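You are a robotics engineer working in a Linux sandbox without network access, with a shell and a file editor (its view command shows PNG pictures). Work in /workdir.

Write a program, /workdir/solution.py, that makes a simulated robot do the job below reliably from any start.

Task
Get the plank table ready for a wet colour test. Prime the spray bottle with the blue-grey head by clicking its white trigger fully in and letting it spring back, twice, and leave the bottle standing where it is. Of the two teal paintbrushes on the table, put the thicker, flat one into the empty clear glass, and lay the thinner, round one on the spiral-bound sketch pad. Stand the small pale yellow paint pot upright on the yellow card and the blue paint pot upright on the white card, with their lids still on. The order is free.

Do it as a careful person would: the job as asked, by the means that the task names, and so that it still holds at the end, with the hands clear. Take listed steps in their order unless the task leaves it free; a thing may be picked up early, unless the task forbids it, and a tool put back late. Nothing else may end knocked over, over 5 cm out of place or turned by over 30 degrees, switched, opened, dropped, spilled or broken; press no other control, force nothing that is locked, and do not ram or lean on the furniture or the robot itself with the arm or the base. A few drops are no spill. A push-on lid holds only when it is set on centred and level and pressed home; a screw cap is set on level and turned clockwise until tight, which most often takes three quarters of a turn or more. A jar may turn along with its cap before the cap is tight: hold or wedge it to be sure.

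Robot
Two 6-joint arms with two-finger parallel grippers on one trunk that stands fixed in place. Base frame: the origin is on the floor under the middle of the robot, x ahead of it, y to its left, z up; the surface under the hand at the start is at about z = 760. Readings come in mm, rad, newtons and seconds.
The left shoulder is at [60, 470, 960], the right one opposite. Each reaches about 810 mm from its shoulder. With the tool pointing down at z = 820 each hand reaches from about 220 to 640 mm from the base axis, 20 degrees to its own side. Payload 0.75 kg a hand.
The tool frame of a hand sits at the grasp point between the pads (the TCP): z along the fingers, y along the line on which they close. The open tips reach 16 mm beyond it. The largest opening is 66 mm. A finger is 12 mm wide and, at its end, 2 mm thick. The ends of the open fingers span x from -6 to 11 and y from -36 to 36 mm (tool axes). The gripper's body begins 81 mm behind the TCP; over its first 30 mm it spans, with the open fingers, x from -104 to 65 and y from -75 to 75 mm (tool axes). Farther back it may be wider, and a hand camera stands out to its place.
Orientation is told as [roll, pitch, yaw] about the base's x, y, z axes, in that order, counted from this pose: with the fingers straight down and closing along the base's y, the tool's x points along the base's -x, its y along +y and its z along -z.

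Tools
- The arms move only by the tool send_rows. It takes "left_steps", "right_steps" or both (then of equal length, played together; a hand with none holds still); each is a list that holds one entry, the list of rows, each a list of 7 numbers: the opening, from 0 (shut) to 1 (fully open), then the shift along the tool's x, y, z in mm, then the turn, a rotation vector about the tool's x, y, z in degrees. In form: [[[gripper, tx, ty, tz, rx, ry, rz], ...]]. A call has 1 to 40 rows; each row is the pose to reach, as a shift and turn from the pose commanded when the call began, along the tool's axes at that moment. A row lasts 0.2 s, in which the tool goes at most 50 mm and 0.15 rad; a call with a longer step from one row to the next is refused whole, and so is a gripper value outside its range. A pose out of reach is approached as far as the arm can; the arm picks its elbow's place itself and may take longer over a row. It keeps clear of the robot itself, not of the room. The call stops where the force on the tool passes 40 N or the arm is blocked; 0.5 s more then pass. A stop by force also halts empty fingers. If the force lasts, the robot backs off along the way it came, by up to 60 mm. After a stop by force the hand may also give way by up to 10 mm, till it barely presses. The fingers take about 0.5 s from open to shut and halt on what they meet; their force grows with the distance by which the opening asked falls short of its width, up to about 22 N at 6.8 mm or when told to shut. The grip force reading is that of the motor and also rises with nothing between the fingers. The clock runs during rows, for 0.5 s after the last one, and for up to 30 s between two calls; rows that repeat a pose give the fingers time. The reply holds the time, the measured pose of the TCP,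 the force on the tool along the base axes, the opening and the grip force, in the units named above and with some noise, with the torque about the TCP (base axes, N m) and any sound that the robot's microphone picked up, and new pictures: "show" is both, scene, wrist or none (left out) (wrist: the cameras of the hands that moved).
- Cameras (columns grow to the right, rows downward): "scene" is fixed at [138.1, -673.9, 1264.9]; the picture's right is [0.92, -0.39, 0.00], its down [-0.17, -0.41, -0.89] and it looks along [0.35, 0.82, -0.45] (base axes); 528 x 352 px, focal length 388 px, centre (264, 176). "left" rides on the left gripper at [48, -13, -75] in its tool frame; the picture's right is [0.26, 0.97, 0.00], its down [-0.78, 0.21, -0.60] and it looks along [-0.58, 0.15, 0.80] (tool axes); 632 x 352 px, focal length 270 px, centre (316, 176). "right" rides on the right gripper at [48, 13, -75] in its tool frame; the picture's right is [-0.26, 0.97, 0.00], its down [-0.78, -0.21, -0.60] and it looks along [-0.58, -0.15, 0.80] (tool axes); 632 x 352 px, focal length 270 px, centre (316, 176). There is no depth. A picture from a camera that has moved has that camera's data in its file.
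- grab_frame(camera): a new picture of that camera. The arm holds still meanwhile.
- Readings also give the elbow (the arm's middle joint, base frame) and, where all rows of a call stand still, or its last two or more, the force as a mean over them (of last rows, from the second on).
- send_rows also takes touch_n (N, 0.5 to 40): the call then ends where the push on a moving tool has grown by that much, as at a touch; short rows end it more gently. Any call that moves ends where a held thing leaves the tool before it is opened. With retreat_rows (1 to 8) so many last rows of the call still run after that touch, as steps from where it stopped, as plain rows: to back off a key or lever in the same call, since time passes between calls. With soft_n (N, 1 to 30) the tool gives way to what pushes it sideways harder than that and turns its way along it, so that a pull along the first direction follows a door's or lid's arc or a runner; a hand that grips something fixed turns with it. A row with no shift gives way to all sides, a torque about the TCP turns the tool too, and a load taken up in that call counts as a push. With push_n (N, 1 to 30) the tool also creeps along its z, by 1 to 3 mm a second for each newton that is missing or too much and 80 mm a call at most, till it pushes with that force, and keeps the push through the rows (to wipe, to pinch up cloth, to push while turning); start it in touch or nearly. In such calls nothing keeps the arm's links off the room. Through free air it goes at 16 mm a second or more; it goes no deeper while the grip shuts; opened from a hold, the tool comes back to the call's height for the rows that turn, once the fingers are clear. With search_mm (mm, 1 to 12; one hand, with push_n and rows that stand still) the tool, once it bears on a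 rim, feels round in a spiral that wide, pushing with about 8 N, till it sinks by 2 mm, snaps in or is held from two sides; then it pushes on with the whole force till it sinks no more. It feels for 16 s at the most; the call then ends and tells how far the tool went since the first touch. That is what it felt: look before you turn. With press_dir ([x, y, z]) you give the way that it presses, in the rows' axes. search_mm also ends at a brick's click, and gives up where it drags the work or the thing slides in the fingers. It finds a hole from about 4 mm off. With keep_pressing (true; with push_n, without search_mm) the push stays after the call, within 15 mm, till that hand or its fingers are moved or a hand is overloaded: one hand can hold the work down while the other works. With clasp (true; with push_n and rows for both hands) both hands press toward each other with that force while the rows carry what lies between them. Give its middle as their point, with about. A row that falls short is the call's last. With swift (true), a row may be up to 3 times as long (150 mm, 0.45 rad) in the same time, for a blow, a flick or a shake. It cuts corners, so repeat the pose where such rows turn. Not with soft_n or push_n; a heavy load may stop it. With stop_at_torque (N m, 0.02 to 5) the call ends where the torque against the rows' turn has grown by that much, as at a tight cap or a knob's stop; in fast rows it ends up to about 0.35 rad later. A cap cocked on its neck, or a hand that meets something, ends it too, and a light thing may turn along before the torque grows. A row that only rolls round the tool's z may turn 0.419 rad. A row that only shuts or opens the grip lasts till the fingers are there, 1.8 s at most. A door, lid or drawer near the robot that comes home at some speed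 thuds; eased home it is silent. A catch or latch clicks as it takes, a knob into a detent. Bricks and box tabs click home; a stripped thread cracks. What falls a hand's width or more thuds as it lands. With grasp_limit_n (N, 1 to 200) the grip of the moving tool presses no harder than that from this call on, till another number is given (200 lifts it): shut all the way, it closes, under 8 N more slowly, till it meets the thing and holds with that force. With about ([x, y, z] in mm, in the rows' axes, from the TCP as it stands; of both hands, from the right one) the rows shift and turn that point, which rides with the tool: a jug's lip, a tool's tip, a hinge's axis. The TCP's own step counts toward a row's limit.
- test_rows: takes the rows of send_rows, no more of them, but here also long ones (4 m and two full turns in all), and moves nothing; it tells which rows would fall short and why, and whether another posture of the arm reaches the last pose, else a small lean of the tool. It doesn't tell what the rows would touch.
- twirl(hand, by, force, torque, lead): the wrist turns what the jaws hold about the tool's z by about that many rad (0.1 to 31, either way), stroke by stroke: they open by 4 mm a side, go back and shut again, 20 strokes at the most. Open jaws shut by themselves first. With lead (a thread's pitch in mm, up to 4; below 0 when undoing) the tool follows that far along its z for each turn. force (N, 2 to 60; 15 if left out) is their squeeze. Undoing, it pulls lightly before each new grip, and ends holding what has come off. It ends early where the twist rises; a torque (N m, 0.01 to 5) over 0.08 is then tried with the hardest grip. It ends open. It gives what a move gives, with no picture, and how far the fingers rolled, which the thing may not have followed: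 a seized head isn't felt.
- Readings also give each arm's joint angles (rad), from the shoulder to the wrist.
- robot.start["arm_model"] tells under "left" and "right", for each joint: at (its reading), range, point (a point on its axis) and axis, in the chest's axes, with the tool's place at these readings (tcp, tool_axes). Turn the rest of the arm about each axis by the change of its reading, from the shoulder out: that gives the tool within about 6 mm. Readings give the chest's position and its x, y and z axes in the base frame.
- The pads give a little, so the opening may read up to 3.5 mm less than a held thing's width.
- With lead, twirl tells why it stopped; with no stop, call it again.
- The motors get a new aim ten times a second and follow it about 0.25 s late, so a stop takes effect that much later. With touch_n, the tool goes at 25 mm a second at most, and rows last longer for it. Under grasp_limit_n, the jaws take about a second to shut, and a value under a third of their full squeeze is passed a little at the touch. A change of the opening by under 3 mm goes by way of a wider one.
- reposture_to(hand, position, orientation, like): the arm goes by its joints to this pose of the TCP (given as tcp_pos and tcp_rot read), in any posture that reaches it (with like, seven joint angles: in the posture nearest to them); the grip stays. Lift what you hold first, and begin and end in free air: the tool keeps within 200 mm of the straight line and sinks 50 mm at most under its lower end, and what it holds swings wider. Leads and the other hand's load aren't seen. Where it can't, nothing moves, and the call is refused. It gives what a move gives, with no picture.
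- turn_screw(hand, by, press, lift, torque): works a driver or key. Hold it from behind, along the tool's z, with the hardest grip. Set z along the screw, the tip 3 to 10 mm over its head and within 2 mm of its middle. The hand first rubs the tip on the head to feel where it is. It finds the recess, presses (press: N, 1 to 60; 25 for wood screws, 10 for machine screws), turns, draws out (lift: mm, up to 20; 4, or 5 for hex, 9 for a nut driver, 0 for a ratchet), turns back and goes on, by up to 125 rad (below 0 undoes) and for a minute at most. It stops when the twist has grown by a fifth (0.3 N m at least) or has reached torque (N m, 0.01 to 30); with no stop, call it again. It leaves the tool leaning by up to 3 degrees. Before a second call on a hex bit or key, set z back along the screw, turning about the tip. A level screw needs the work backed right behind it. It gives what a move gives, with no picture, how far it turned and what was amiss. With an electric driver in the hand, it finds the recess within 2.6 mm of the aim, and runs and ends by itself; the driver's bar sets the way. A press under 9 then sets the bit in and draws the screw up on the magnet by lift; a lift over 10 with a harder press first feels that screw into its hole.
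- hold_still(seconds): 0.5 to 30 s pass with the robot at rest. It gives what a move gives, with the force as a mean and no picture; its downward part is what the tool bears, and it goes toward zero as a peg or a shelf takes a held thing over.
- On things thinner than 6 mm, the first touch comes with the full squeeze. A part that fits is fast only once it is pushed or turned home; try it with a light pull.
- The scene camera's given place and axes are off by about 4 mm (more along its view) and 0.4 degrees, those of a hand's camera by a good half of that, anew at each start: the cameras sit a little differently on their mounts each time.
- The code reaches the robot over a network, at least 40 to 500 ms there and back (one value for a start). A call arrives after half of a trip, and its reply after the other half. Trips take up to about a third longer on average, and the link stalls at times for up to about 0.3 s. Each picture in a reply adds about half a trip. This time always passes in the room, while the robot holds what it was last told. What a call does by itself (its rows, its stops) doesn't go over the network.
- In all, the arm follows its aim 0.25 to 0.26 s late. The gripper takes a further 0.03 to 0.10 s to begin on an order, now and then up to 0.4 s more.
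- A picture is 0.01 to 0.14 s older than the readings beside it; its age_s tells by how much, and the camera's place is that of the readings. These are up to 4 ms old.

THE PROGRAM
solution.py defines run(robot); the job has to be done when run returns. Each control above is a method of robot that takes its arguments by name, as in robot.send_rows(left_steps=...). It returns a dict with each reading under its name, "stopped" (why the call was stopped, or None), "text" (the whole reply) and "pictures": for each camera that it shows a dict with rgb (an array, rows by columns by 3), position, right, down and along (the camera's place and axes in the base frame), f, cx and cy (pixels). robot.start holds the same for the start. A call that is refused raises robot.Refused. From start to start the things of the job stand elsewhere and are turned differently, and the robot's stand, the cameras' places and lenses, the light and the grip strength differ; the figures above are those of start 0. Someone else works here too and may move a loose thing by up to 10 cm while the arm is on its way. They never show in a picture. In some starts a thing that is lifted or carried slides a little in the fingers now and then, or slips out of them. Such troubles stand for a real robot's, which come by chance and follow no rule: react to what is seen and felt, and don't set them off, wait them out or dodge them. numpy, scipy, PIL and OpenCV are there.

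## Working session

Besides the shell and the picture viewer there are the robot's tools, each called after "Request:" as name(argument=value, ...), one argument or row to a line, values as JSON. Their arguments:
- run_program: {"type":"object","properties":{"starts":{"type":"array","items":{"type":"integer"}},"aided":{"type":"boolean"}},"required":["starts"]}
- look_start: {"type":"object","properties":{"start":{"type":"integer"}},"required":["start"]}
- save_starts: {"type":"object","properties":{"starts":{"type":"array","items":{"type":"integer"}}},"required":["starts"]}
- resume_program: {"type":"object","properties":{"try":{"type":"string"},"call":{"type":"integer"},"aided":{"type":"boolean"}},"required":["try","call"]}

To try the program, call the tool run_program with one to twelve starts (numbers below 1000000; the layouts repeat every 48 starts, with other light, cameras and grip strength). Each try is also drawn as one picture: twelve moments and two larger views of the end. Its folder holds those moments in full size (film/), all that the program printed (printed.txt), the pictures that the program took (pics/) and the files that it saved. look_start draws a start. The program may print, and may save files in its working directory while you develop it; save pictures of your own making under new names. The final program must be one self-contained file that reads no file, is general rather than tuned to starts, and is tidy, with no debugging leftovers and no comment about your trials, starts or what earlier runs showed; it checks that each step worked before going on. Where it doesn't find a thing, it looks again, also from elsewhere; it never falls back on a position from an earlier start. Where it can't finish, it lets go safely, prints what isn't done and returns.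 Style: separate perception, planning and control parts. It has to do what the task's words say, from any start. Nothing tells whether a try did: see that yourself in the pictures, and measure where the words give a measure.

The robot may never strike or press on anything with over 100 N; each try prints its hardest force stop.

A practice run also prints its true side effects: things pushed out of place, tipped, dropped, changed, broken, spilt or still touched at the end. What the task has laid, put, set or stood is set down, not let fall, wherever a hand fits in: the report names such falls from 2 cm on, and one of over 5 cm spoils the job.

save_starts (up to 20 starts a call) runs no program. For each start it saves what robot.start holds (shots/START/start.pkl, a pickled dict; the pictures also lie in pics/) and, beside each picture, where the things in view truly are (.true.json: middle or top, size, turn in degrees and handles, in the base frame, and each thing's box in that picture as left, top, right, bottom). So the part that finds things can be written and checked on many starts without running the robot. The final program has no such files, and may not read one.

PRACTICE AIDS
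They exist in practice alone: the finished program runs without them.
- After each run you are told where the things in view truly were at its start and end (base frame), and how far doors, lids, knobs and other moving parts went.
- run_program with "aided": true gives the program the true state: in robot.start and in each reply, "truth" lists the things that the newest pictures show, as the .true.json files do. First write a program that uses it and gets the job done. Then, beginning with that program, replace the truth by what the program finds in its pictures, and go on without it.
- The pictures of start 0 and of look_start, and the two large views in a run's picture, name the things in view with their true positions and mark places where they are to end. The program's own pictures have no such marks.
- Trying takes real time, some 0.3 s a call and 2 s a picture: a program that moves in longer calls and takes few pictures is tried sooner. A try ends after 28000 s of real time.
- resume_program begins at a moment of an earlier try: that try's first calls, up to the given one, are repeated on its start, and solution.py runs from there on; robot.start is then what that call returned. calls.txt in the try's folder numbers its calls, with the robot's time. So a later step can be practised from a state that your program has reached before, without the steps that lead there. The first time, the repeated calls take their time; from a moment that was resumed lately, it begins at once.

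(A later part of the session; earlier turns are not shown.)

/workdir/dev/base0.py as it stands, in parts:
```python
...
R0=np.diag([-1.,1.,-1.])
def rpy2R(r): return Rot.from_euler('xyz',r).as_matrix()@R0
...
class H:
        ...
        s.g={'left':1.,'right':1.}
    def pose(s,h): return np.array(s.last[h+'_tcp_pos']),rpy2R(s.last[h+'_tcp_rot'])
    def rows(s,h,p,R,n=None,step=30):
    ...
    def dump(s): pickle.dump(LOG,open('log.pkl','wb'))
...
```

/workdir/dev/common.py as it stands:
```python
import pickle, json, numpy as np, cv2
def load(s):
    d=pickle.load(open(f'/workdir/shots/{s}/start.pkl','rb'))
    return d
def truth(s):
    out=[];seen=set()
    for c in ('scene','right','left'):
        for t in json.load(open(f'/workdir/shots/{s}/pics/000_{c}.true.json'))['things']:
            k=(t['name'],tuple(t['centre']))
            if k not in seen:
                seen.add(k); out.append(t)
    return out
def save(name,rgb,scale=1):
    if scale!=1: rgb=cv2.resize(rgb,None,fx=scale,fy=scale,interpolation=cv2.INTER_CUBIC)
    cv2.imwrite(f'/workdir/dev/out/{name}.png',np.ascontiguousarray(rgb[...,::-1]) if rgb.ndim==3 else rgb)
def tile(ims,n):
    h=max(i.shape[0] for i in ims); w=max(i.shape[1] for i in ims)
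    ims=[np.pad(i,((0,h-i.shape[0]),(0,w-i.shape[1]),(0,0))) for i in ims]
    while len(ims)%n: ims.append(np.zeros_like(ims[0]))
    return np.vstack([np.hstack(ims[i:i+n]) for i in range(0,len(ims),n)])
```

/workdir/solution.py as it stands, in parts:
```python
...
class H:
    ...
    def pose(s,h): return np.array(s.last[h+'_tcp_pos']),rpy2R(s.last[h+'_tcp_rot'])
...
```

View /workdir/dev/out/e_left.png

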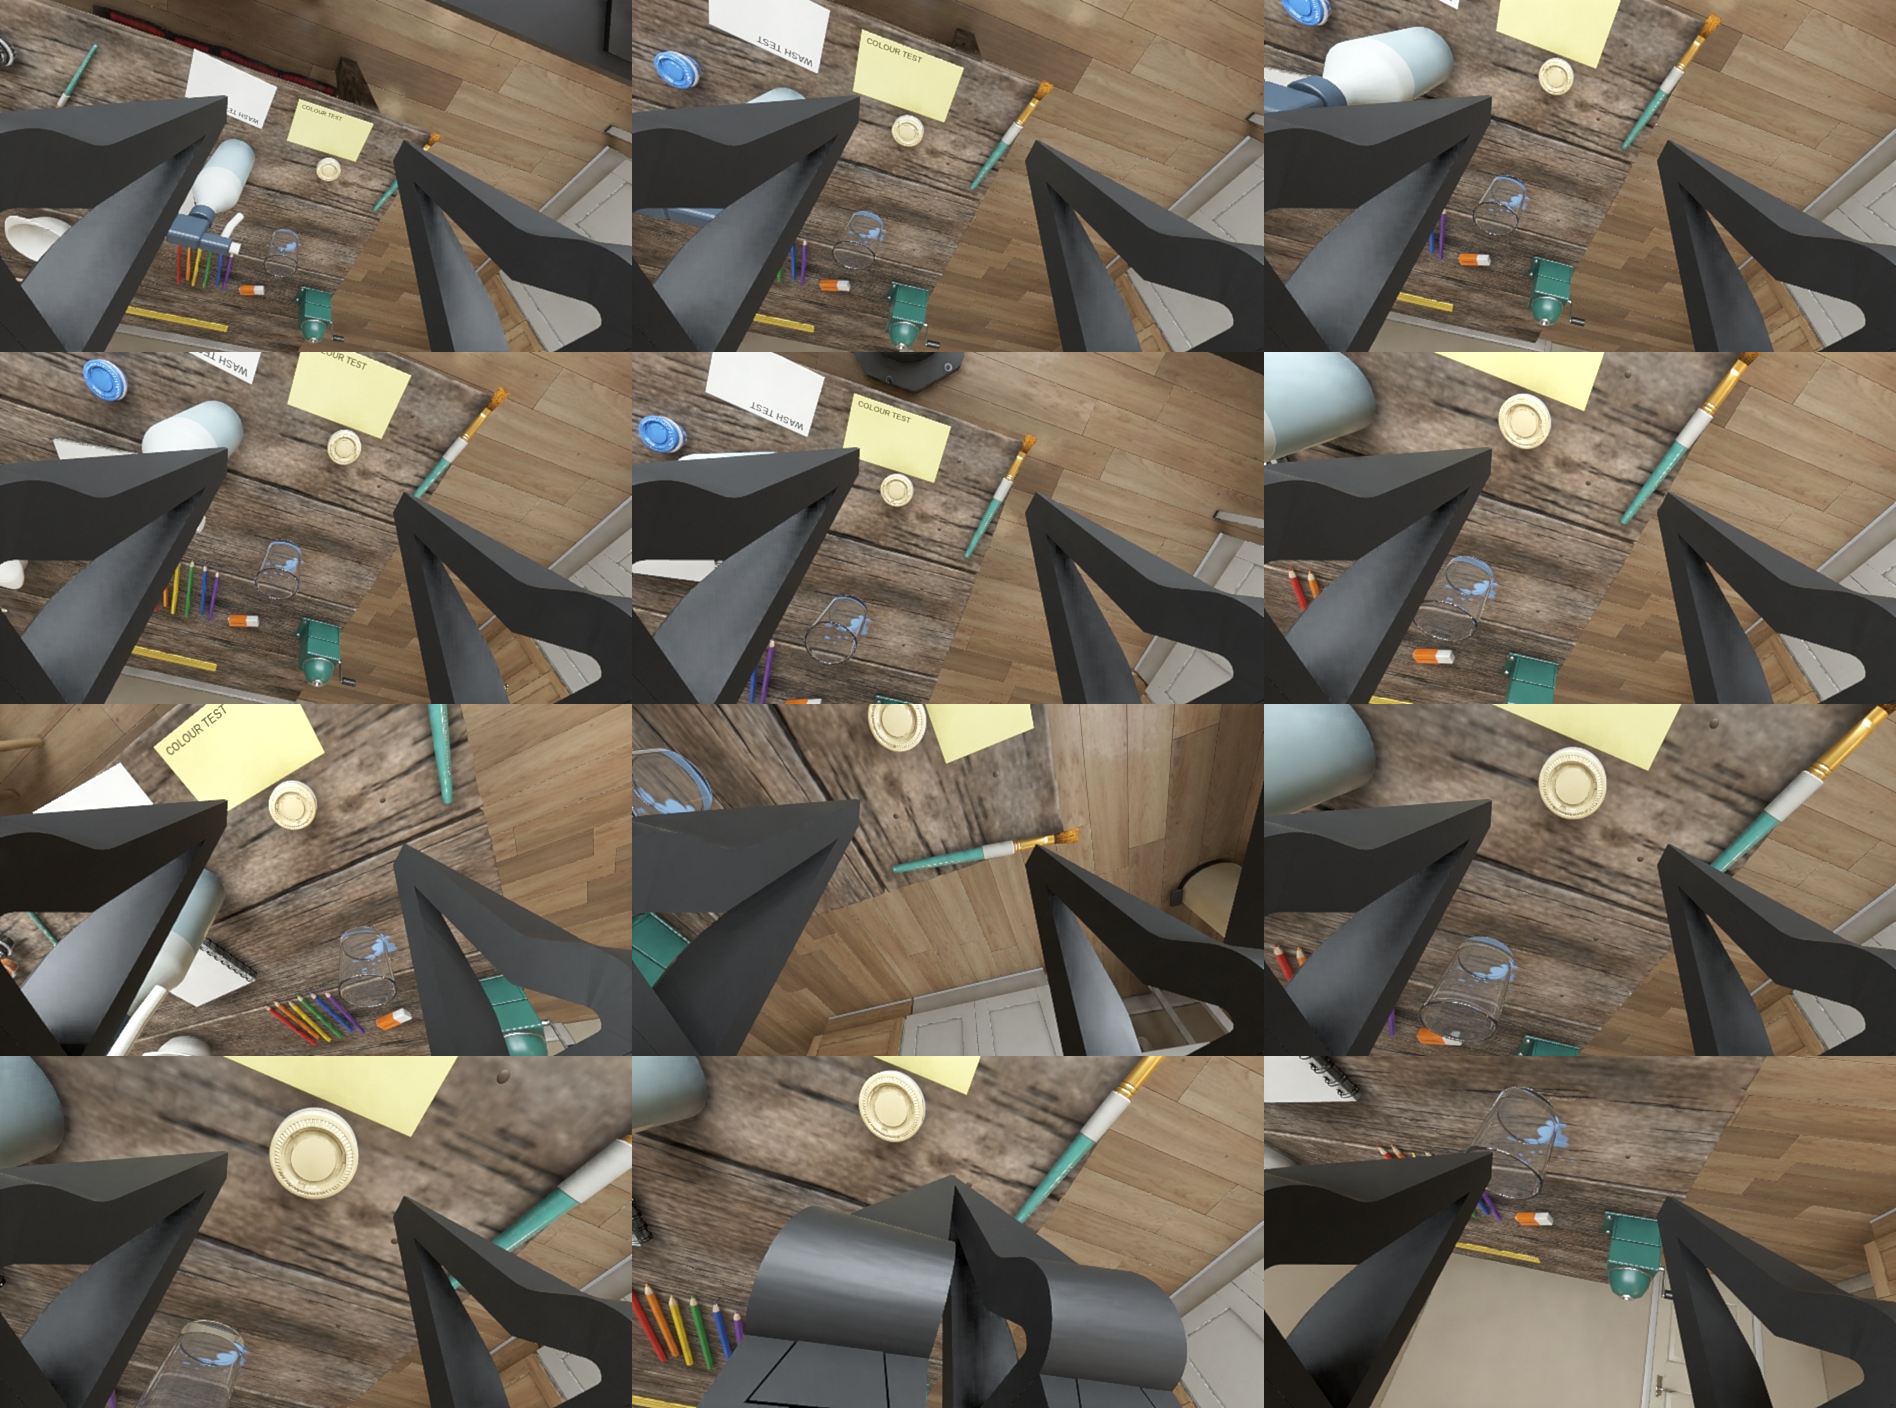

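```bash
cd /workdir/dev; cat > kin0.py <<'E'
from common import *
from base0 import *
from scipy.optimize import least_squares
J=[0,1,3,4,5,6]
class Kin:
    def __init__(s,m,chest):
        s.at=np.array(m['at'])[J]; s.pt=np.array(m['point'])[J]+chest; s.ax=np.array(m['axis'])[J]
        s.ax/=np.linalg.norm(s.ax,axis=1)[:,None]
        s.p=np.array(m['tcp'])+chest; s.R=Rot.from_matrix(np.array(m['tool_axes']).T).as_matrix()
    def fk(s,q):
        p,R=s.p,s.R
        for i in range(5,-1,-1):
            Q=Rot.from_rotvec(s.ax[i]*(q[i]-s.at[i])).as_matrix()
            p=Q@(p-s.pt[i])+s.pt[i]; R=Q@R
        return p,R
    def ik(s,p,R,q0):
        def f(q):
            a,B=s.fk(q); return np.r_[a-p,300*Rot.from_matrix(B@R.T).as_rotvec()]
        return least_squares(f,q0).x
E
python3 -c "
from kin0 import *
np.set_printoptions(precision=1,suppress=True,linewidth=200)
L=pickle.load(open('/workdir/runs/003_start2/log.pkl','rb'))
for h in ('left','right'):
    K=Kin(L[0][2]['arm_model'][h],np.array([0,0,960.]))
    qp=K.at
    for _,c,r in L[1:]:
        q=np.array(r[h+'_joint angles'])[J]
        p,R=K.fk(q)
        qc=K.ik(*c[h],q)
        print(h[0],'fkerr',p-r[h+'_tcp_pos'],'dq',np.round((qc-qp)*1000).astype(int),'err',np.round((q-qc)*1000).astype(int))
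        qp=qc
"
```

```text
l fkerr [-0.4  0.2  0.1] dq [-314 -146  385    1 -251 -313] err [ 1 13  4  1  0  4]
l fkerr [ 0.2  0.4 -0.5] dq [-112  186 -241    0   56 -112] err [-4 -7 13  3 -4 -3]
l fkerr [ 0.2  0.2 -0.5] dq [ 125  164 -240    0   76  125] err [-6 -7 10  2 -2 -7]
l fkerr [ 0.1 -0.   0.2] dq [-245   13   21  173  272 -213] err [-2 -9 -7  5 -3 -4]
l fkerr [0.2 0.2 0.2] dq [  42  -75  411 -173 -642   10] err [-4 23 -8 12 14 -9]
l fkerr [ 0.1  0.4 -0.1] dq [   0    0    0   -1    0 -872] err [-3 23 -5  9  4  4]
l fkerr [-0.2  0.  -0.6] dq [  -1    0    0    1   -1 1744] err [  0  23  -4   6   4 -10]
l fkerr [ 0.2 -0.1  0.3] dq [  52  205  -80    0 -125 -821] err [ -2 -10   8   7   5   5]
l fkerr [ 0.1 -0.6  0.7] dq [   0   80   48    0 -127    0] err [  2 -13  -7   6   3   5]
l fkerr [-0.1 -0.2  0.2] dq [-1  2 -4  0  2 -1] err [  3 -10   0   6   1   6]
l fkerr [-0.4 -0.1  0. ] dq [-1  2 -4  0  2 -1] err [  4 -11   4   6  -1   7]
l fkerr [-0.4  0.4 -0.1] dq [-1  2 -4  0  2 -1] err [  6 -11   8   4  -3   7]
l fkerr [-0.3 -0.   0.1] dq [-1  2 -4  0  2 -1] err [  7 -11  11   4  -4   8]
l fkerr [0.3 0.8 0.4] dq [-1  2 -4  0  2 -1] err [  4 -13  12   4  -4   5]
l fkerr [ 0.1  0.8 -0.3] dq [ 0 -2 -1  0  2  0] err [ 4 -9 11  4 -4  5]
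l fkerr [0.4 0.6 0.1] dq [ 0 -2 -1  0  2  0] err [ 4 -7 10  4 -4  5]
l fkerr [0.6 0.5 0.3] dq [ 0 -2 -1  0  2  0] err [ 4 -6  8  4 -2  5]
l fkerr [0.3 0.6 0.1] dq [ 0 -2 -1  0  2  0] err [ 4 -4  9  4 -4  5]
l fkerr [0.2 0.8 0. ] dq [ 0 -2 -1  0  2  0] err [ 4 -2  9  4 -4  5]
l fkerr [-0.  -0.  -0.6] dq [ -69 -188   43    0  144  -68] err [  3  33 -16   9   4  -2]
l fkerr [0.1 0.3 0. ] dq [-105   -7   36  -51 -551 -421] err [ 1 19 -7 14  9 -5]
r fkerr [-0.5  0.1  0.3] dq [-285 -333  560   -1 -237 -283] err [ 4 18 -3  2 -2  3]
r fkerr [-0.5 -0.  -0.2] dq [-114  182 -248    0   66 -114] err [  3 -11   3   4  -1   2]
r fkerr [-0.2 -0.3  0.2] dq [ 114  186 -286    0   99  114] err [ -3 -14   6   4   1  -2]
r fkerr [ 0.  -0.2 -0.3] dq [-201   33  -14  205  268 -152] err [ -3 -15  13  10  -4  -5]
r fkerr [ 0.4 -0.2  0.5] dq [  46  -93  445 -205 -639   -3] err [-5 25  2 12 -4 -6]
r fkerr [-0.   0.3  0. ] dq [   0    0    0   -1    0 -872] err [-3 23  4 10 -4  2]
r fkerr [-0.2  0.1 -0.5] dq [   0    0    0    1   -1 1745] err [ -3  22   3  13  -3 -10]
r fkerr [ 0.4 -0.2  0.2] dq [ 104  420 -490    0   71 -769] err [-3 -7  0  8  3  2]
r fkerr [-0.4 -0.  -0.3] dq [   0   56   65    0 -121    0] err [ -1  -6 -11   8   6   2]
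r fkerr [-0.1  0.1  0.1] dq [ 1  3 -6  0  3  1] err [-2 -9 -6  8  4 -1]
r fkerr [-0.1  0.2  0.3] dq [ 1  3 -6  0  3  1] err [ -2 -10   0   8   1  -3]
r fkerr [-0.3 -0.2 -0.2] dq [ 1  3 -6  0  3  1] err [ -3 -10   5   8  -1  -4]
r fkerr [-0.  0.  0.] dq [ 1  3 -6  0  3  1] err [ -1 -11   8   8  -3  -3]
r fkerr [ 0.2 -0.6 -0.4] dq [ 1  3 -6  0  3  1] err [ -3 -12   9   8  -2  -3]
r fkerr [0.3 0.2 0.6] dq [ 0  1  1  0 -2  0] err [ -1 -10   2   8   0  -3]
r fkerr [ 0.3 -0.1  0.7] dq [ 0  1  1  0 -2  0] err [ -1 -11   1   8   2  -2]
r fkerr [ 0.2 -0.3  0. ] dq [ 0  1  1  0 -2  0] err [-1 -9  0  8  4 -2]
r fkerr [ 0.4 -0.2  0.4] dq [ 0  1  1  0 -2  0] err [ -1 -10  -2   8   7  -2]
r fkerr [-0.1 -0.4 -0.4] dq [ 0  1  1  0 -2  0] err [-1 -9 -3  8  4 -2]
r fkerr [ 0.6 -0.2  0.2] dq [ -93 -264  196    0   68  -93] err [ 2 30 -6  9  5  0]
r fkerr [ 0.1  0.2 -0.1] dq [-121 -146  275 -138 -641 -387] err [ -2  27   5  23   1 -13]
```

```bash
cd /workdir/dev; cat > ba0.py <<'E'
from kin0 import *
import sys
np.set_printoptions(precision=1,suppress=True,linewidth=200)
def camRp(p): return np.array([p['right'],p['down'],p['along']]).T, np.array(p['position'],float)
def proj(R,c,p,X):
    x=(X-c)@R; return np.stack([p['f']*x[...,0]/x[...,2]+p['cx']-.5,p['f']*x[...,1]/x[...,2]+p['cy']-.5],-1)
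def back(R,c,p,uv,z=760.):
    d=np.c_[(uv[:,0]+.5-p['cx'])/p['f'],(uv[:,1]+.5-p['cy'])/p['f'],np.ones(len(uv))]@R.T
    return c+d*((z-c[2])/d[:,2])[:,None]
if __name__=='__main__':
    L=pickle.load(open('/workdir/runs/003_start2/log.pkl','rb'))
    ims=[]
    for h in('left','right'):
      for _,_,r in L[1:]:
        if h in r.get('pictures',{}) and len(ims)%4<4:
            p=r['pictures'][h]; R,c=camRp(p)
            X,Y=np.meshgrid(np.arange(300,800,1.),np.arange(-450,450,1.),indexing='ij')
            uv=proj(R,c,p,np.dstack([X,Y,X*0+760])).astype(np.float32)
            o=cv2.remap(p['rgb'],uv[::-1,::-1,0],uv[::-1,::-1,1],cv2.INTER_LINEAR)
            for t in truth(2):
                if 'size' in t and t['centre'][2]<775:
                    a=np.radians(t['yaw']); u=np.array([np.cos(a),np.sin(a)]); v=np.array([-u[1],u[0]])
                    P=[np.array(t['centre'][:2])+i*u*t['size'][0]/2+j*v*t['size'][1]/2 for i,j in((1,1),(1,-1),(-1,-1),(-1,1))]
                    cv2.polylines(o,[np.int32([[449-y,799-x] for x,y in P])],True,(255,0,0))
            ims.append(o)
    save('o',tile([ims[0],ims[11],ims[3],ims[14]],2))
E
python3 ba0.py
```

```text
(no output)
```

View /workdir/dev/out/o.png

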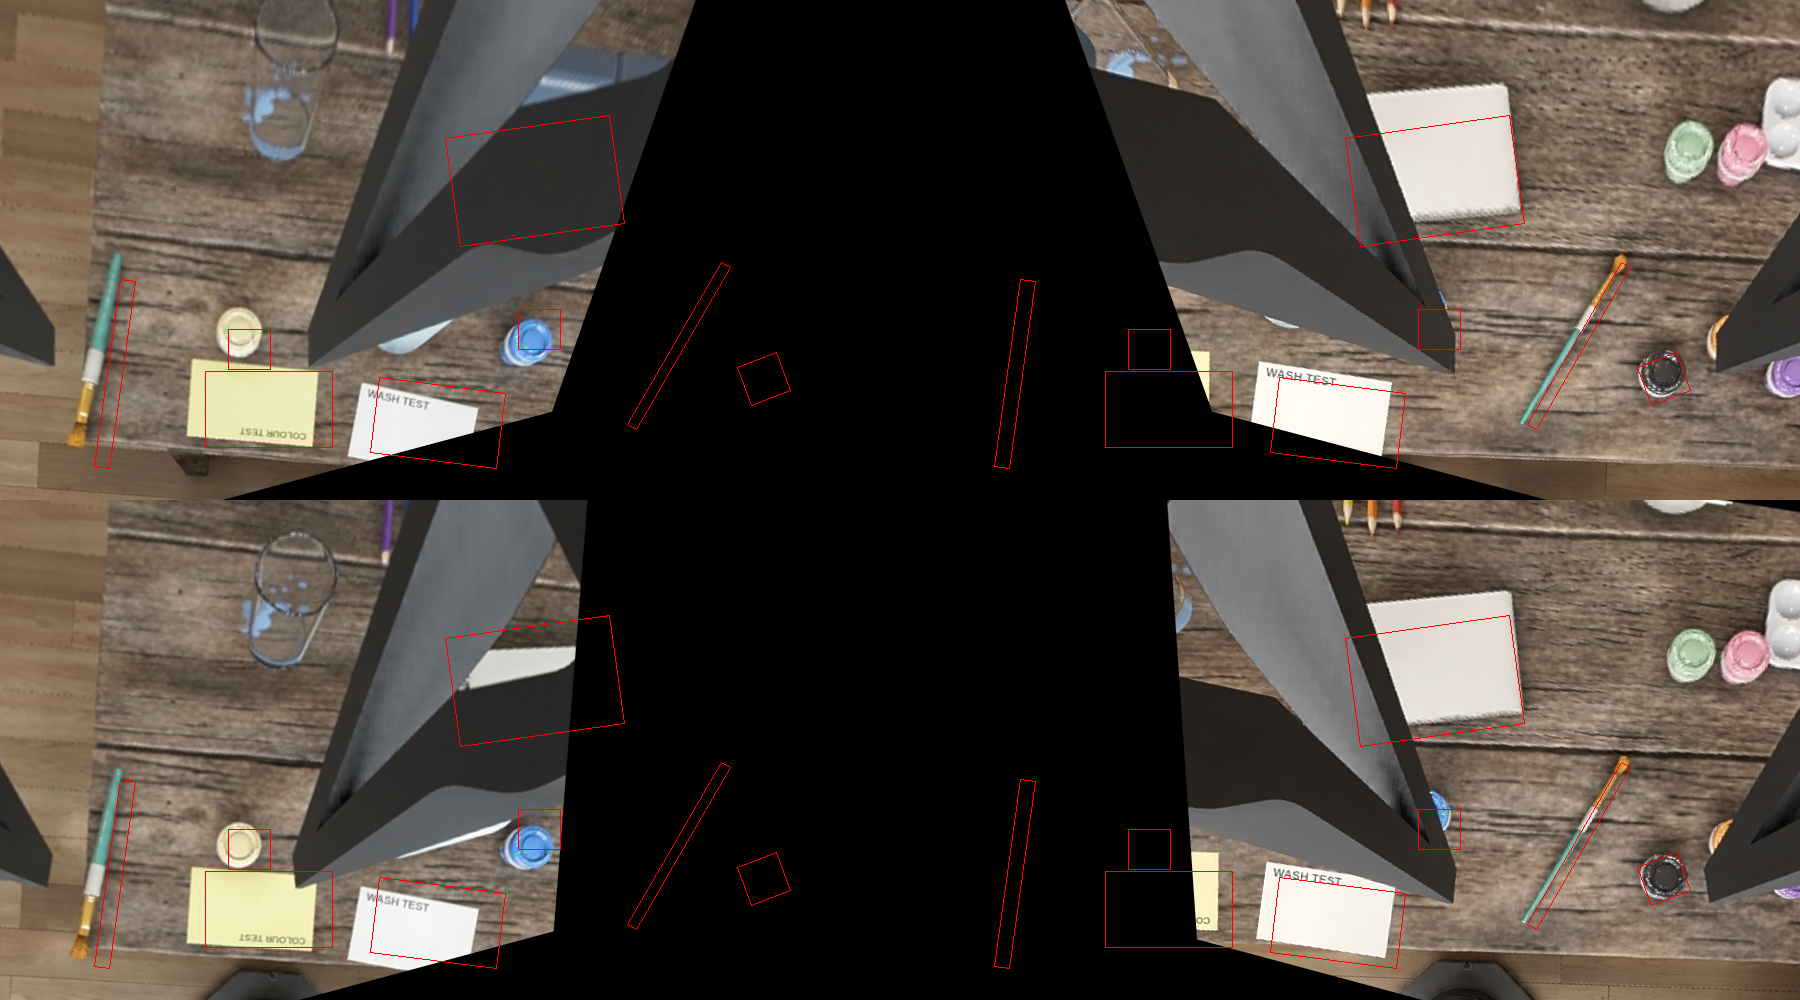

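```bash
cd /workdir/dev; cat > ba1.py <<'E'
from ba0 import *
import scipy.sparse as sp
from scipy import ndimage as ndi
XS=np.arange(330,900,1.); YS=np.arange(-520,400,1.)
GX,GY=np.meshgrid(XS,YS,indexing='ij'); G=np.dstack([GX,GY,GX*0+760])
def ortho(v):
    p=v['p']; uv=proj(v['R'],v['c'],p,G).astype(np.float32)
    g=np.log(cv2.cvtColor(p['rgb'],cv2.COLOR_RGB2GRAY).astype(np.float32)+10)
    o=cv2.remap(g,uv[...,0],uv[...,1],cv2.INTER_CUBIC)
    rgb=p['rgb'].astype(np.float32); b=cv2.GaussianBlur(rgb,(0,0),2)
    m=((b[...,0]-b[...,2])/(b.sum(2)+1)>0.025)&(b.sum(2)<520)
    m=cv2.erode(cv2.morphologyEx(m.astype(np.uint8),cv2.MORPH_CLOSE,np.ones((5,5))),np.ones((5,5)))
    m=cv2.remap(m,uv[...,0],uv[...,1],cv2.INTER_NEAREST)*(((G-v['c'])@v['R'][:,2])>20)*(np.linalg.norm(G-v['c'],axis=2)<520)
    m=m.astype(np.float32)
    o=cv2.GaussianBlur(o,(0,0),1)-cv2.GaussianBlur(o*m,(0,0),5)/(cv2.GaussianBlur(m,(0,0),5)+1e-3)
    v['o']=o*m; v['m']=m; v['full']=cv2.blur(m,(29,29))>0.93
def match(a,b,S,ymax):
    out=[];H=14
    ok=a['full']&b['full']&(GY<ymax-10)
    for i in range(H+S,len(XS)-H-S-1,16):
        for j in range(H+S,len(YS)-H-S-1,16):
            if not ok[i,j]: continue
            r=cv2.matchTemplate(b['o'][i-H-S:i+H+S+1,j-H-S:j+H+S+1],a['o'][i-H:i+H+1,j-H:j+H+1],cv2.TM_CCOEFF_NORMED)
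            _,mx,_,(x,y)=cv2.minMaxLoc(r)
            if mx<0.75 or min(x,y)<1 or max(x,y)>2*S-1: continue
            w=r[y-1:y+2,x-1:x+2].astype(float)
            g=np.array([w[2,1]-w[0,1],w[1,2]-w[1,0]])/2
            c=(w[2,2]+w[0,0]-w[0,2]-w[2,0])/4
            Hs=-np.array([[w[2,1]+w[0,1]-2*w[1,1],c],[c,w[1,2]+w[1,0]-2*w[1,1]]])
            if np.linalg.eigvalsh(Hs)[0]<0.01: continue
            d=np.linalg.solve(Hs,g)
            out.append([XS[i],YS[j],XS[i]+y-S+d[0],YS[j]+x-S+d[1]])
    if len(out)<10: return None
    out=np.array(out)
    Hm,inl=cv2.findHomography(out[:,:2],out[:,2:],cv2.RANSAC,1.2)
    if Hm is None or inl.sum()<10: return None
    out=out[inl[:,0]>0]
    z=np.full((len(out),1),760.)
    return proj(a['R'],a['c'],a['p'],np.c_[out[:,:2],z]),proj(b['R'],b['c'],b['p'],np.c_[out[:,2:],z])
def cardcorners(v,T):
    out=[];p=v['p'];rgb=p['rgb']
    m=(rgb[...,1]>175).astype(np.uint8)
    for c in cv2.findContours(m,cv2.RETR_EXTERNAL,cv2.CHAIN_APPROX_NONE)[0]:
        if cv2.contourArea(c)<800: continue
        a=cv2.approxPolyDP(c,2,True)[:,0].astype(np.float32)
        if len(a)!=4 or a.min()<3: continue
        a=cv2.cornerSubPix(rgb[...,1].copy(),a.copy(),(4,4),(-1,-1),(3,30,0.01))
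        P=back(v['R'],v['c'],p,a)
        for t in T:
            if t['name']=='painting card' and np.linalg.norm(P.mean(0)-t['centre'])<50:
                an=np.radians(t['yaw']); u=np.array([np.cos(an),np.sin(an),0]); w=np.array([-u[1],u[0],0])
                Q=np.array([np.array(t['centre'])+i*u*63.5+j*w*38 for i,j in((1,1),(1,-1),(-1,-1),(-1,1))])
                k=np.linalg.norm((P-P.mean(0))[:,None]-(Q-Q.mean(0))[None],axis=2).argmin(1)
                out+= [(a[i],Q[k[i]]) for i in range(4)]
    return out
def solve(run,T,ymax):
    L=pickle.load(open(run+'/log.pkl','rb'))
    V=[]
    for h in('left','right'):
        for _,_,r in L:
            if h in r.get('pictures',{}):
                p=r['pictures'][h]; R,c=camRp(p); R=Rot.from_matrix(R).as_matrix()
                V.append(dict(h=h,p=p,R0=R,c0=c,R=R,c=c,r=r))
    A=[cardcorners(v,T) for v in V]
    x=np.zeros((len(V),6))
    for it,S in enumerate((16,14,6,4)):
        for v in V: ortho(v)
        M=[(i,j,match(V[i],V[j],S,ymax+(30 if it==0 else 0))) for i in range(len(V)) for j in range(i) if it>0 or V[i]['h']==V[j]['h']]
        M=[m for m in M if m[2] is not None]
        def f(xx):
            xx=xx.reshape(-1,6); Rs=Rot.from_rotvec(xx[:,:3]/300).as_matrix()
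            for v,Q,d in zip(V,Rs,xx): v['R']=Q@v['R0']; v['c']=v['c0']+d[3:]
            res=[(back(V[i]['R'],V[i]['c'],V[i]['p'],a)-back(V[j]['R'],V[j]['c'],V[j]['p'],b))[:,:2].ravel() for i,j,(a,b) in M]
            res+=[3*(back(v['R'],v['c'],v['p'],np.array([k[0] for k in a]))-[k[1] for k in a])[:,:2].ravel() for v,a in zip(V,A) if a]
            return np.concatenate(res+[xx.ravel()/30])
        rows=[];
        for i,j,(a,b) in M:
            r=np.zeros((1,len(V)));r[0,[i,j]]=1; rows.append(np.repeat(r,2*len(a),0))
        for i,a in enumerate(A):
            r=np.zeros((1,len(V)));r[0,i]=1; rows.append(np.repeat(r,2*len(a),0))
        rows.append(np.repeat(np.eye(len(V)),6,0)); P=np.vstack(rows)
        xx=x.ravel().copy()
        for k in range(8):
            r0=f(xx); Jm=np.zeros((len(r0),len(xx)),np.float32)
            for c in range(len(xx)):
                e=xx.copy(); e[c]+=1e-3; Jm[:,c]=(f(e)-r0)/1e-3
            w=1/(1+(r0/(3 if k<3 and it<2 else 1))**2); w[-len(xx):]=1
            if it<2: w[-len(xx)-2*sum(map(len,A)):]=1
            Jd=Jm.astype(float); xx-=np.linalg.solve(Jd.T@(Jd*w[:,None]),Jd.T@(w*r0))
            if k>=3 and it>1: break
        x=xx.reshape(-1,6); r0=f(xx); print(it,len(M),len(r0),np.median(abs(r0)),sum(map(len,A)))
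    for i,v in enumerate(V):
        v['n']=sum(len(m[2][0]) for m in M if i in m[:2])
        for k in('o','m','full'): v.pop(k)
        pt=np.array(v['r'][v['h']+'_tcp_pos']); Q=v['R']@v['R0'].T
        print(v['h'][0],v['n'],pt,'rot',np.degrees(x[i,:3]/300),'tool',np.degrees(x[i,:3]/300)@rpy2R(v['r'][v['h']+'_tcp_rot']),'cam',x[i,3:],'tcp',v['c']+Q@(pt-v['c0'])-pt)
    pickle.dump((V,L[0][2]['arm_model']),open(run+'/true_views.pkl','wb'))
if __name__=='__main__': solve('/workdir/runs/003_start2',truth(2),350)
E
time python3 ba1.py
```

```text
0 117 20646 0.06548699777468414 8
1 129 20480 0.05799574797879359 8
2 111 14184 0.06506651496809468 8
3 118 17420 0.06961958483087471 8
l 306 [ 261.4  126.9 1099. ] rot [-3.3  2.2  3.5] tool [ 3.3  2.2 -3.5] cam [-0.4 -0.9  1.5] tcp [-4.1 -2.6 -1. ]
l 987 [ 329.9  229.2 1034.2] rot [-3.7  1.2  4.2] tool [ 3.7  1.2 -4.1] cam [-0.8 -2.   0.4] tcp [-3.4 -3.6 -1.3]
l 1183 [ 398.4  231.8 1039.5] rot [-3.7  0.8  4. ] tool [ 3.7  0.8 -4. ] cam [-0.6 -0.9 -0.3] tcp [-2.5 -2.7 -1.8]
l 1256 [ 400.   162.8 1040.7] rot [-3.7  1.2  3.8] tool [ 3.7  1.2 -3.8] cam [0.1 0.  0.5] tcp [-2.4 -1.8 -1.3]
l 1178 [ 400.9  249.5 1045.4] rot [-2.8  0.5  3.9] tool [ 3.9  0.4 -2.8] cam [-0.5  0.3 -0.9] tcp [-2.  -2.6 -1.6]
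l 1107 [428.9 250.  932.1] rot [-3.5  0.4  4.9] tool [ 3.6  0.4 -4.8] cam [-0.8 -1.8  0.2] tcp [-2.5 -2.8 -0.9]
l 853 [429.8 249.  931.5] rot [-3.4  0.3  4.9] tool [ 2.5 -2.4 -4.8] cam [-4.  -1.3 -2.1] tcp [-2.1 -2.3 -0.7]
l 524 [429.3 249.2 931.9] rot [-3.6  0.3  4.9] tool [ 2.2  3.1 -4.8] cam [1.4 0.5 1.7] tcp [-2.7 -3.  -1.2]
l 1120 [447.5 211.4 872.3] rot [-3.5  0.5  5.2] tool [ 3.5  0.5 -5.2] cam [-0.5 -1.2  1. ] tcp [-2.5 -1.7 -0.3]
l 931 [451.7 207.  827.1] rot [-3.4  0.4  5.5] tool [ 3.4  0.4 -5.5] cam [-0.2 -1.6  1.4] tcp [-2.  -1.6  0.3]
l 463 [450.3 246.3 890.2] rot [-3.4  0.3  5.1] tool [ 3.5  0.3 -5.1] cam [-0.6 -1.5  0.2] tcp [-2.1 -2.1 -0.8]
l 500 [558.7 257.8 911.3] rot [-4.7  0.4  4.8] tool [ 1.7 -1.3 -6.3] cam [-1.9  0.5  0.6] tcp [-1.2  3.5  1.1]
r 716 [ 284.1  -59.9 1065. ] rot [-2.2  1.1  0. ] tool [ 2.2  1.1 -0. ] cam [  83.4  -65.  -226.6] tcp [  81.9  -68.  -227. ]
r 1054 [ 330.8 -197.1 1033.8] rot [-1.9  1.6  0.2] tool [ 1.9  1.6 -0.2] cam [  53.1   15.9 -207.7] tcp [  51.    13.5 -208.6]
r 1071 [ 398.1 -199.1 1043.8] rot [-1.8  1.7  0.2] tool [ 1.8  1.7 -0.2] cam [  13.5   17.3 -213.6] tcp [  11.3   15.  -214.5]
r 990 [ 399.  -131.9 1044.8] rot [-2.   1.5  0.1] tool [ 2.   1.5 -0.1] cam [  13.8  -22.5 -214.7] tcp [  11.7  -25.1 -215.5]
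r 564 [ 397.7 -200.8 1044.1] rot [-1.2  1.9  0.5] tool [ 1.3  1.9 -0. ] cam [  -2.9   18.6 -220.9] tcp [  -5.7   16.9 -221.3]
r 647 [ 429.4 -200.2  927.7] rot [-1.6  1.8  0.2] tool [ 1.7  1.8 -0.2] cam [  -6.7   16.5 -145.7] tcp [  -9.    14.5 -146.6]
r 311 [ 429.1 -200.5  928.5] rot [-1.8  1.7  0.2] tool [-0.2  2.4 -0.1] cam [ -11.    41.7 -145.6] tcp [ -13.4   39.5 -147.6]
r 290 [ 428.9 -199.8  929.5] rot [-1.6  1.8  0.2] tool [ 2.4 -0.1 -0.2] cam [ -22.4   -3.1 -146.8] tcp [ -24.5   -5.1 -146.1]
r 415 [469.7 -99.8 873.7] rot [-1.8  1.5  0.2] tool [ 1.8  1.5 -0.2] cam [ -28.6  -43.2 -113.6] tcp [ -30.6  -45.5 -114.4]
r 0 [471.9 -97.3 827. ] rot [-0.  0.  0.] tool [ 0.  0. -0.] cam [-0. -0. -0.] tcp [0. 0. 0.]
r 284 [ 466.7 -158.5  886.2] rot [-1.6  1.7  0.2] tool [ 1.6  1.7 -0.2] cam [ -28.8   -8.6 -121.4] tcp [ -30.9  -10.6 -122.3]
r 510 [ 556.4 -200.3  902.8] rot [-2.4  1.4 -0.1] tool [ 1.6  2.1 -0.7] cam [ -63.4   32.4 -112.3] tcp [ -64.5   30.4 -114.8]
real	0m45.944s
user	0m48.312s
sys	0m0.784s
```

```bash
cd /workdir/dev; cat > fit0.py <<'E'
from ba0 import *
V,AM=pickle.load(open('/workdir/runs/003_start2/true_views.pkl','rb'))
V=[v for v in V if v['h']=='left']
K=Kin(AM['left'],np.array([0,0,960.]))
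np.set_printoptions(precision=2)
def f(x,mode):
    out=[]
    for v in V:
        q=np.array(v['r']['left_joint angles'])[J]
        p0,Ra=K.fk(q); p1,Rb=K.fk(q+x[:6]/57.3)
        Q=Rb@Ra.T
        if mode==1: p1=K.fk(q+x[12:18]/57.3)[0]
        c=p1+Q@(v['c0']-p0)+Rb@x[6:9]; R=Q@v['R0']@Rot.from_rotvec(x[9:12]/57.3).as_matrix()
        out.append(np.r_[np.degrees(Rot.from_matrix(v['R']@R.T).as_rotvec())*4,v['c']-c])
    return np.r_[np.ravel(out),x[:6]/5,x[6:9]/2,x[9:12]/.3,x[12:]/3]
for mode in(0,1):
    r=least_squares(f,np.zeros(18),args=(mode,)); print(r.x); print(r.fun[:-18].reshape(-1,6)/[4,4,4,1,1,1])
E
python3 fit0.py
```

```text
[-0.96 -1.03  1.77  3.27 -2.36  2.82  0.46  0.84  0.15  0.21 -0.04 -0.07  0.    0.    0.    0.    0.    0.  ]
[[-0.16 -0.01  0.19  0.03  0.17  1.  ]
 [-0.08  0.01  0.03  0.8  -0.21  1.42]
 [-0.01  0.04  0.07  0.32  0.59 -0.01]
 [-0.05  0.03  0.13 -0.06  1.07 -0.34]
 [ 0.06  0.04 -0.1  -0.46  1.22 -1.22]
 [ 0.01  0.01 -0.03  0.17 -0.39  0.13]
 [-0.   -0.1  -0.03 -0.34 -0.37  0.22]
 [-0.03  0.05 -0.05  0.19  0.15 -0.18]
 [-0.01  0.02 -0.05 -0.44 -0.29 -0.24]
 [-0.06 -0.01 -0.09 -0.33 -0.81 -0.24]
 [ 0.02 -0.   -0.07  0.08 -0.37 -0.42]
 [ 0.05 -0.01  0.03 -0.67 -0.11 -0.55]]
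[-0.95  0.04  0.04  3.24 -1.76  2.9   0.33  0.6  -0.2   0.25 -0.02 -0.04 -0.74 -0.68  1.27  2.68 -1.65  0.  ]
[[-0.14 -0.    0.17 -0.3  -0.17  0.64]
 [-0.07  0.01  0.02  0.39 -0.53  0.81]
 [-0.01  0.05  0.06  0.2   0.32 -0.29]
 [-0.05  0.04  0.11  0.01  0.81 -0.34]
 [ 0.04  0.06  0.   -0.38  0.77 -1.36]
 [ 0.02  0.02 -0.03  0.09 -0.45  0.07]
 [-0.03 -0.07 -0.03 -0.18 -0.39  0.16]
 [ 0.02  0.06 -0.06 -0.01 -0.1  -0.27]
 [ 0.    0.02 -0.05 -0.3  -0.2   0.02]
 [-0.04 -0.01 -0.1  -0.09 -0.6   0.19]
 [ 0.03 -0.   -0.07  0.12 -0.32 -0.28]
 [ 0.06 -0.    0.   -0.32  1.06  0.46]]
```

```bash
mkdir -p /workdir/src; cd /workdir/src; cat > p0_head.py <<'E'
"""Gets the plank table ready for a wet colour test.

Parts, in this order:
  geometry    poses, the arms' kinematics and the sizes of the things
  perception  locating the hand cameras on the table's grain, and finding the things
  planning    viewing, gripping and placing poses that are in reach and keep clear
  control     moving the soft arms to true poses
  job         the five steps, each checked and repeated if need be

Lengths are in mm and angles in rad; places are in the base frame.
"""
from dataclasses import dataclass, field
from itertools import product

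import cv2
import numpy as np
from scipy import ndimage
from scipy.optimize import least_squares
from scipy.spatial.transform import Rotation

E
cat > p1_geometry.py <<'E'

# ======================================================================================
# Geometry
# ======================================================================================

HANDS = ("left", "right")
X_AXIS, Y_AXIS, UP = np.eye(3)
DEG = np.pi / 180
TABLE_Z = 760.0
FULL_OPENING = 66.0
TOOL_DOWN = np.diag([-1.0, 1.0, -1.0])


def norm(v):
    return np.linalg.norm(v, axis=-1)


def unit(v):
    return v / np.maximum(norm(v), 1e-9)[..., None]


def wrap(angle, period=2 * np.pi):
    return (angle + period / 2) % period - period / 2


def heading(angle):
    return np.array([np.cos(angle), np.sin(angle), 0.0])


def azimuth(v):
    return np.arctan2(v[1], v[0])


def at_height(xy, z):
    xy = np.asarray(xy, float)[..., :2]
    return np.concatenate([xy, np.broadcast_to(z, xy.shape[:-1])[..., None]], axis=-1)


def turn(rotation_vector):
    return cv2.Rodrigues(np.asarray(rotation_vector, float))[0]


def turn_vector(rotation):
    return Rotation.from_matrix(rotation).as_rotvec()


def skew(v):
    return np.cross(np.eye(3), np.asarray(v)[..., None, :])


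def tool_rotation(roll=0.0, pitch=0.0, yaw=0.0):
    return turn(UP * yaw) @ turn(Y_AXIS * pitch) @ turn(X_AXIS * roll) @ TOOL_DOWN


@dataclass
class Pose:
    """A place p and the axes there, which are the columns of R."""
    p: np.ndarray
    R: np.ndarray

    def __matmul__(self, other):
        return Pose(self.p + self.R @ other.p, self.R @ other.R)

    def inverse(self):
        return Pose(-self.p @ self.R, self.R.T)

    def to_base(self, points):
        return points @ self.R.T + self.p

    def to_local(self, points):
        return (points - self.p) @ self.R

    def shifted(self, shift):
        return Pose(self.p + shift, self.R)

    def backed(self, distance):
        return self.shifted(-distance * self.R[:, 2])

    def plus(self, twist):
        return Pose(self.p + twist[:3], turn(twist[3:]) @ self.R)

    def minus(self, other):
        return np.r_[self.p - other.p, turn_vector(self.R @ other.R.T)]


class Kinematics:
    """An arm with a turning base, two links and a three-joint wrist, sized from the model."""

    MOVING_JOINTS = [0, 1, 3, 4, 5, 6]
    FLANGE_TO_TOOL = np.array([[0.0, 0.0, 1.0], [0.0, 1.0, 0.0], [-1.0, 0.0, 0.0]])

    def __init__(self, model, chest):
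        point, axis, at, limits = (np.array(model[key])[self.MOVING_JOINTS]
                                   for key in ("point", "axis", "at", "range"))
        shoulder, elbow, wrist, tcp = point[1], point[2], point[4], np.array(model["tcp"])
        self.signs = np.sign([axis[0, 2], 1, 1, axis[3] @ (wrist - elbow), 1,
                              axis[5] @ (tcp - wrist)])
        self.low, self.high = np.sort(limits * self.signs[:, None]).T
        self.shoulder = chest.to_base(shoulder)
        self.upper, self.fore, self.hand = norm(np.diff([shoulder, elbow, wrist, tcp], axis=0))
        ahead = heading(at[0] * self.signs[0]) @ (elbow - shoulder)
        self.upper_lean = np.arctan2(ahead, (elbow - shoulder)[2]) - at[1]

    def chain(self, q):
        """The joints' places and axes, and the tool's pose."""
        base = turn(UP * q[0])
        lean = q[1] + self.upper_lean
        elbow = self.shoulder + self.upper * base @ [np.sin(lean), 0.0, np.cos(lean)]
        fore = base @ turn(Y_AXIS * (q[1] + q[2] - np.pi / 2))
        wrist = elbow + self.fore * fore[:, 0]
        flange = fore @ turn(X_AXIS * q[3]) @ turn(Y_AXIS * q[4])
        points = np.array([self.shoulder, self.shoulder, elbow, wrist, wrist, wrist])
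        axes = np.array([UP, base[:, 1], base[:, 1], fore[:, 0], flange[:, 1], flange[:, 0]])
        tool = Pose(wrist + self.hand * flange[:, 0],
                    flange @ turn(X_AXIS * q[5]) @ self.FLANGE_TO_TOOL)
        return points, axes, tool

    def forward(self, q):
        return self.chain(q)[2]

    def jacobian(self, q, point):
        points, axes, _ = self.chain(q)
        return np.hstack([np.cross(axes, point - points), axes]).T

    def gravity_load(self, q):
        """Roughly the torque (N m) that the arm's weight puts on each joint."""
        points, axes, tool = self.chain(q)
        centres = np.array([points[1:3].mean(0), points[2:4].mean(0),
                            tool.to_base(np.array([-15.0, 0.0, -130.0]))])
        weights = np.array([[8, 8, 9], [8, 8, 9], [0, 8, 9], [0, 0, 9], [0, 0, 9], [0, 0, 9]])
        levers = weights @ centres - weights.sum(1)[:, None] * points
        return np.sum(np.cross(levers, -UP) * axes, axis=1) / 1000

    def inverse(self, pose):
        """Joint angles with the elbow up and the wrist bent forward; None if too far."""
        to_wrist = pose.p - self.hand * pose.R[:, 2] - self.shoulder
        span = norm(to_wrist)
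        if not 100 < span < self.upper + self.fore:
            return None
        swing = azimuth(to_wrist)
        bend = np.arccos((span ** 2 - self.upper ** 2 - self.fore ** 2)
                         / (2 * self.upper * self.fore))
        lean = (np.arctan2(norm(to_wrist[:2]), to_wrist[2])
                - np.arcsin(self.fore * np.sin(bend) / span))
        fore = turn(UP * swing) @ turn(Y_AXIS * (lean + bend - np.pi / 2))
        m = fore.T @ pose.R @ self.FLANGE_TO_TOOL.T
        return np.array([swing, lean - self.upper_lean, bend + self.upper_lean,
                         np.arctan2(m[1, 0], -m[2, 0]), np.arccos(np.clip(m[0, 0], -1, 1)),
                         np.arctan2(m[0, 1], m[0, 2])])
E
cat > ../dev/dbg.py <<'E'


# ---- development only ----
import pickle as _pickle, traceback as _tb, time as _time
_LOG = []
class _Spy:
    def __init__(s, robot):
        s._r = robot; s.start = robot.start; s.Refused = robot.Refused
        _LOG.append(('start', {}, robot.start))
    def __getattr__(s, name):
        f = getattr(s._r, name)
        def g(**kw):
            r = f(**kw); _LOG.append((name, kw, r))
            if r.get('stopped') or 'sound' in r.get('text', '').lower():
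                print('   [call %d t=%s] stopped=%s %s' % (len(_LOG) - 1, r.get('time_s'), r.get('stopped'), [l for l in r['text'].splitlines() if 'sound' in l.lower()]))
            return r
        return g
_NOTES = []
def note(*a):
    _NOTES.append((len(_LOG) - 1,) + a)
def dbg(*a):
    np.set_printoptions(precision=1, suppress=True, linewidth=200)
    print('[%d]' % (len(_LOG) - 1), *a)
_run = run
def run(robot):
    try:
        _run(_Spy(robot))
    except Exception:
        _tb.print_exc(); print(_tb.format_exc())
    finally:
        out = []
        for n, kw, r in _LOG:
            r = dict(r)
            if r.get('pictures'):
                r['pictures'] = {c: dict(p, rgb=cv2.imencode('.png', p['rgb'])[1]) for c, p in r['pictures'].items()}
            out.append((n, kw, r))
        _pickle.dump((out, _NOTES), open('log.pkl', 'wb'))
        print('cpu', round(_time.process_time(), 1))
E
cat > ../dev/exp1.py <<'E'
def run(robot):
    st=robot.start; chest=Pose(np.round(st['chest position']),np.eye(3))
    K={h:Kinematics(st['arm_model'][h],chest) for h in HANDS}
    cmd={h:Pose(np.array(st[h+'_tcp_pos']),tool_rotation(*st[h+'_tcp_rot'])) for h in HANDS}
    S=[(330,310,1035,0,0,5),(335,180,1035,0,0,-15),(440,175,1035,0,5,15),(540,200,1030,0,-15,-30),(520,320,1020,-12,-5,-45),(430,310,1000,10,10,25)]
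    for x,y,z,r,p,w in S:
        kw={};T={}
        for h,s in zip(HANDS,(1,-1)):
            T[h]=Pose(np.array([x,s*y,z],float),tool_rotation(s*r*DEG,p*DEG,s*w*DEG))
        n=int(max(max(norm(T[h].minus(cmd[h])[:3])/30,norm(T[h].minus(cmd[h])[3:])/.12) for h in HANDS))+1
        for h in HANDS:
            rel=cmd[h].inverse()@T[h]
            rows=[[1.,*(rel.p*min(k/n,1)).tolist(),*(turn_vector(rel.R)/DEG*min(k/n,1)).tolist()] for k in range(1,n+2)]
            kw[h+'_steps']=[rows]; cmd[h]=T[h]
        r=robot.send_rows(show='wrist',**kw)
        note('cmd',{h:(cmd[h].p,cmd[h].R) for h in HANDS})
E
cd /workdir; cat src/p0_head.py src/p1_geometry.py dev/exp1.py dev/dbg.py > solution.py
cat src/p0_head.py src/p1_geometry.py > dev/lib.py; cd dev; python3 -c "
from lib import *
from common import *
np.set_printoptions(precision=4,suppress=True)
for s in (0,1,5):
  st=load(s)
  for h in HANDS:
    m=st['arm_model'][h]
    K=Kinematics(m,Pose(np.array([0,0,960.]),np.eye(3)))
    q=np.array(m['at'])[K.MOVING_JOINTS]*K.signs
    P=K.forward(q); print(K.signs,K.upper,K.fore,K.hand,K.upper_lean,P.p-m['tcp'],abs(P.R.T-m['tool_axes']).max(),K.inverse(P)-q)
    p=st['pictures'][h]; C=P.inverse()@Pose(p['position'],np.array([p['right'],p['down'],p['along']]).T); print(C.p,C.R.T.ravel())
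print(skew(np.array([1,2,3.]))@[4,5,7],np.cross([1,2,3],[4,5,7]))
"
```

```text
[-1.  1.  1. -1.  1. -1.] 305.8478379848385 299.996416645266 199.73805346002544 0.19593700259674796 [ -0.0311   0.0276 960.0308] 0.0009335501500356924 [ 0.  0. -0.  0.  0.  0.]
[ 46.8004 -12.3931 -75.0464] [ 0.2566  0.9665 -0.0006 -0.7753  0.2055 -0.5974 -0.5772  0.1538  0.802 ]
[1. 1. 1. 1. 1. 1.] 305.82586548557333 299.9790159327815 199.7121428456467 0.1960609001778303 [ -0.1212   0.015  959.9745] 0.0009323679122908285 [-0.  0. -0. -0.  0.  0.]
[ 47.1154  12.6293 -75.187 ] [-0.2574  0.9663 -0.0014 -0.775  -0.2072 -0.597  -0.5772 -0.1526  0.8023]
[-1.  1.  1. -1.  1. -1.] 305.898300093348 300.0016666620371 199.7228830154422 0.19602928038490153 [ -0.0792   0.0019 960.007 ] 0.0008366292954156956 [ 0.  0. -0.  0.  0.  0.]
[ 48.8681 -12.8617 -75.3244] [ 0.2564  0.9665  0.0016 -0.7746  0.2064 -0.5977 -0.5781  0.1521  0.8017]
[1. 1. 1. 1. 1. 1.] 305.90464200466135 299.9509626588986 199.7132694639993 0.19600891319847952 [ -0.0537  -0.0682 960.0866] 0.0008398441957939585 [-0. -0.  0.  0.  0. -0.]
[ 48.351   12.3897 -74.9266] [-0.2573  0.9662  0.0001 -0.7744 -0.2061 -0.5983 -0.5782 -0.154   0.8013]
[-1.  1.  1. -1.  1. -1.] 305.86730783135357 299.9737821877105 199.71622367749697 0.19589783944009054 [ -0.0851   0.0361 960.0242] 0.0008975363843360534 [ 0. -0.  0.  0. -0.  0.]
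[ 49.0003 -12.3987 -75.1406] [ 0.2584  0.966   0.0004 -0.7745  0.2074 -0.5975 -0.5773  0.1541  0.8019]
[1. 1. 1. 1. 1. 1.] 305.868779054025 299.99588330508806 199.7181514034215 0.19609639351841962 [  0.0198   0.0706 960.0064] 0.0007374130614739803 [-0.  0.  0. -0. -0. -0.]
[ 48.3539  12.9774 -75.1039] [-0.2553  0.9669 -0.0005 -0.7753 -0.205  -0.5974 -0.5778 -0.1521  0.8019]
[-1.  5. -3.] [-1  5 -3]
```

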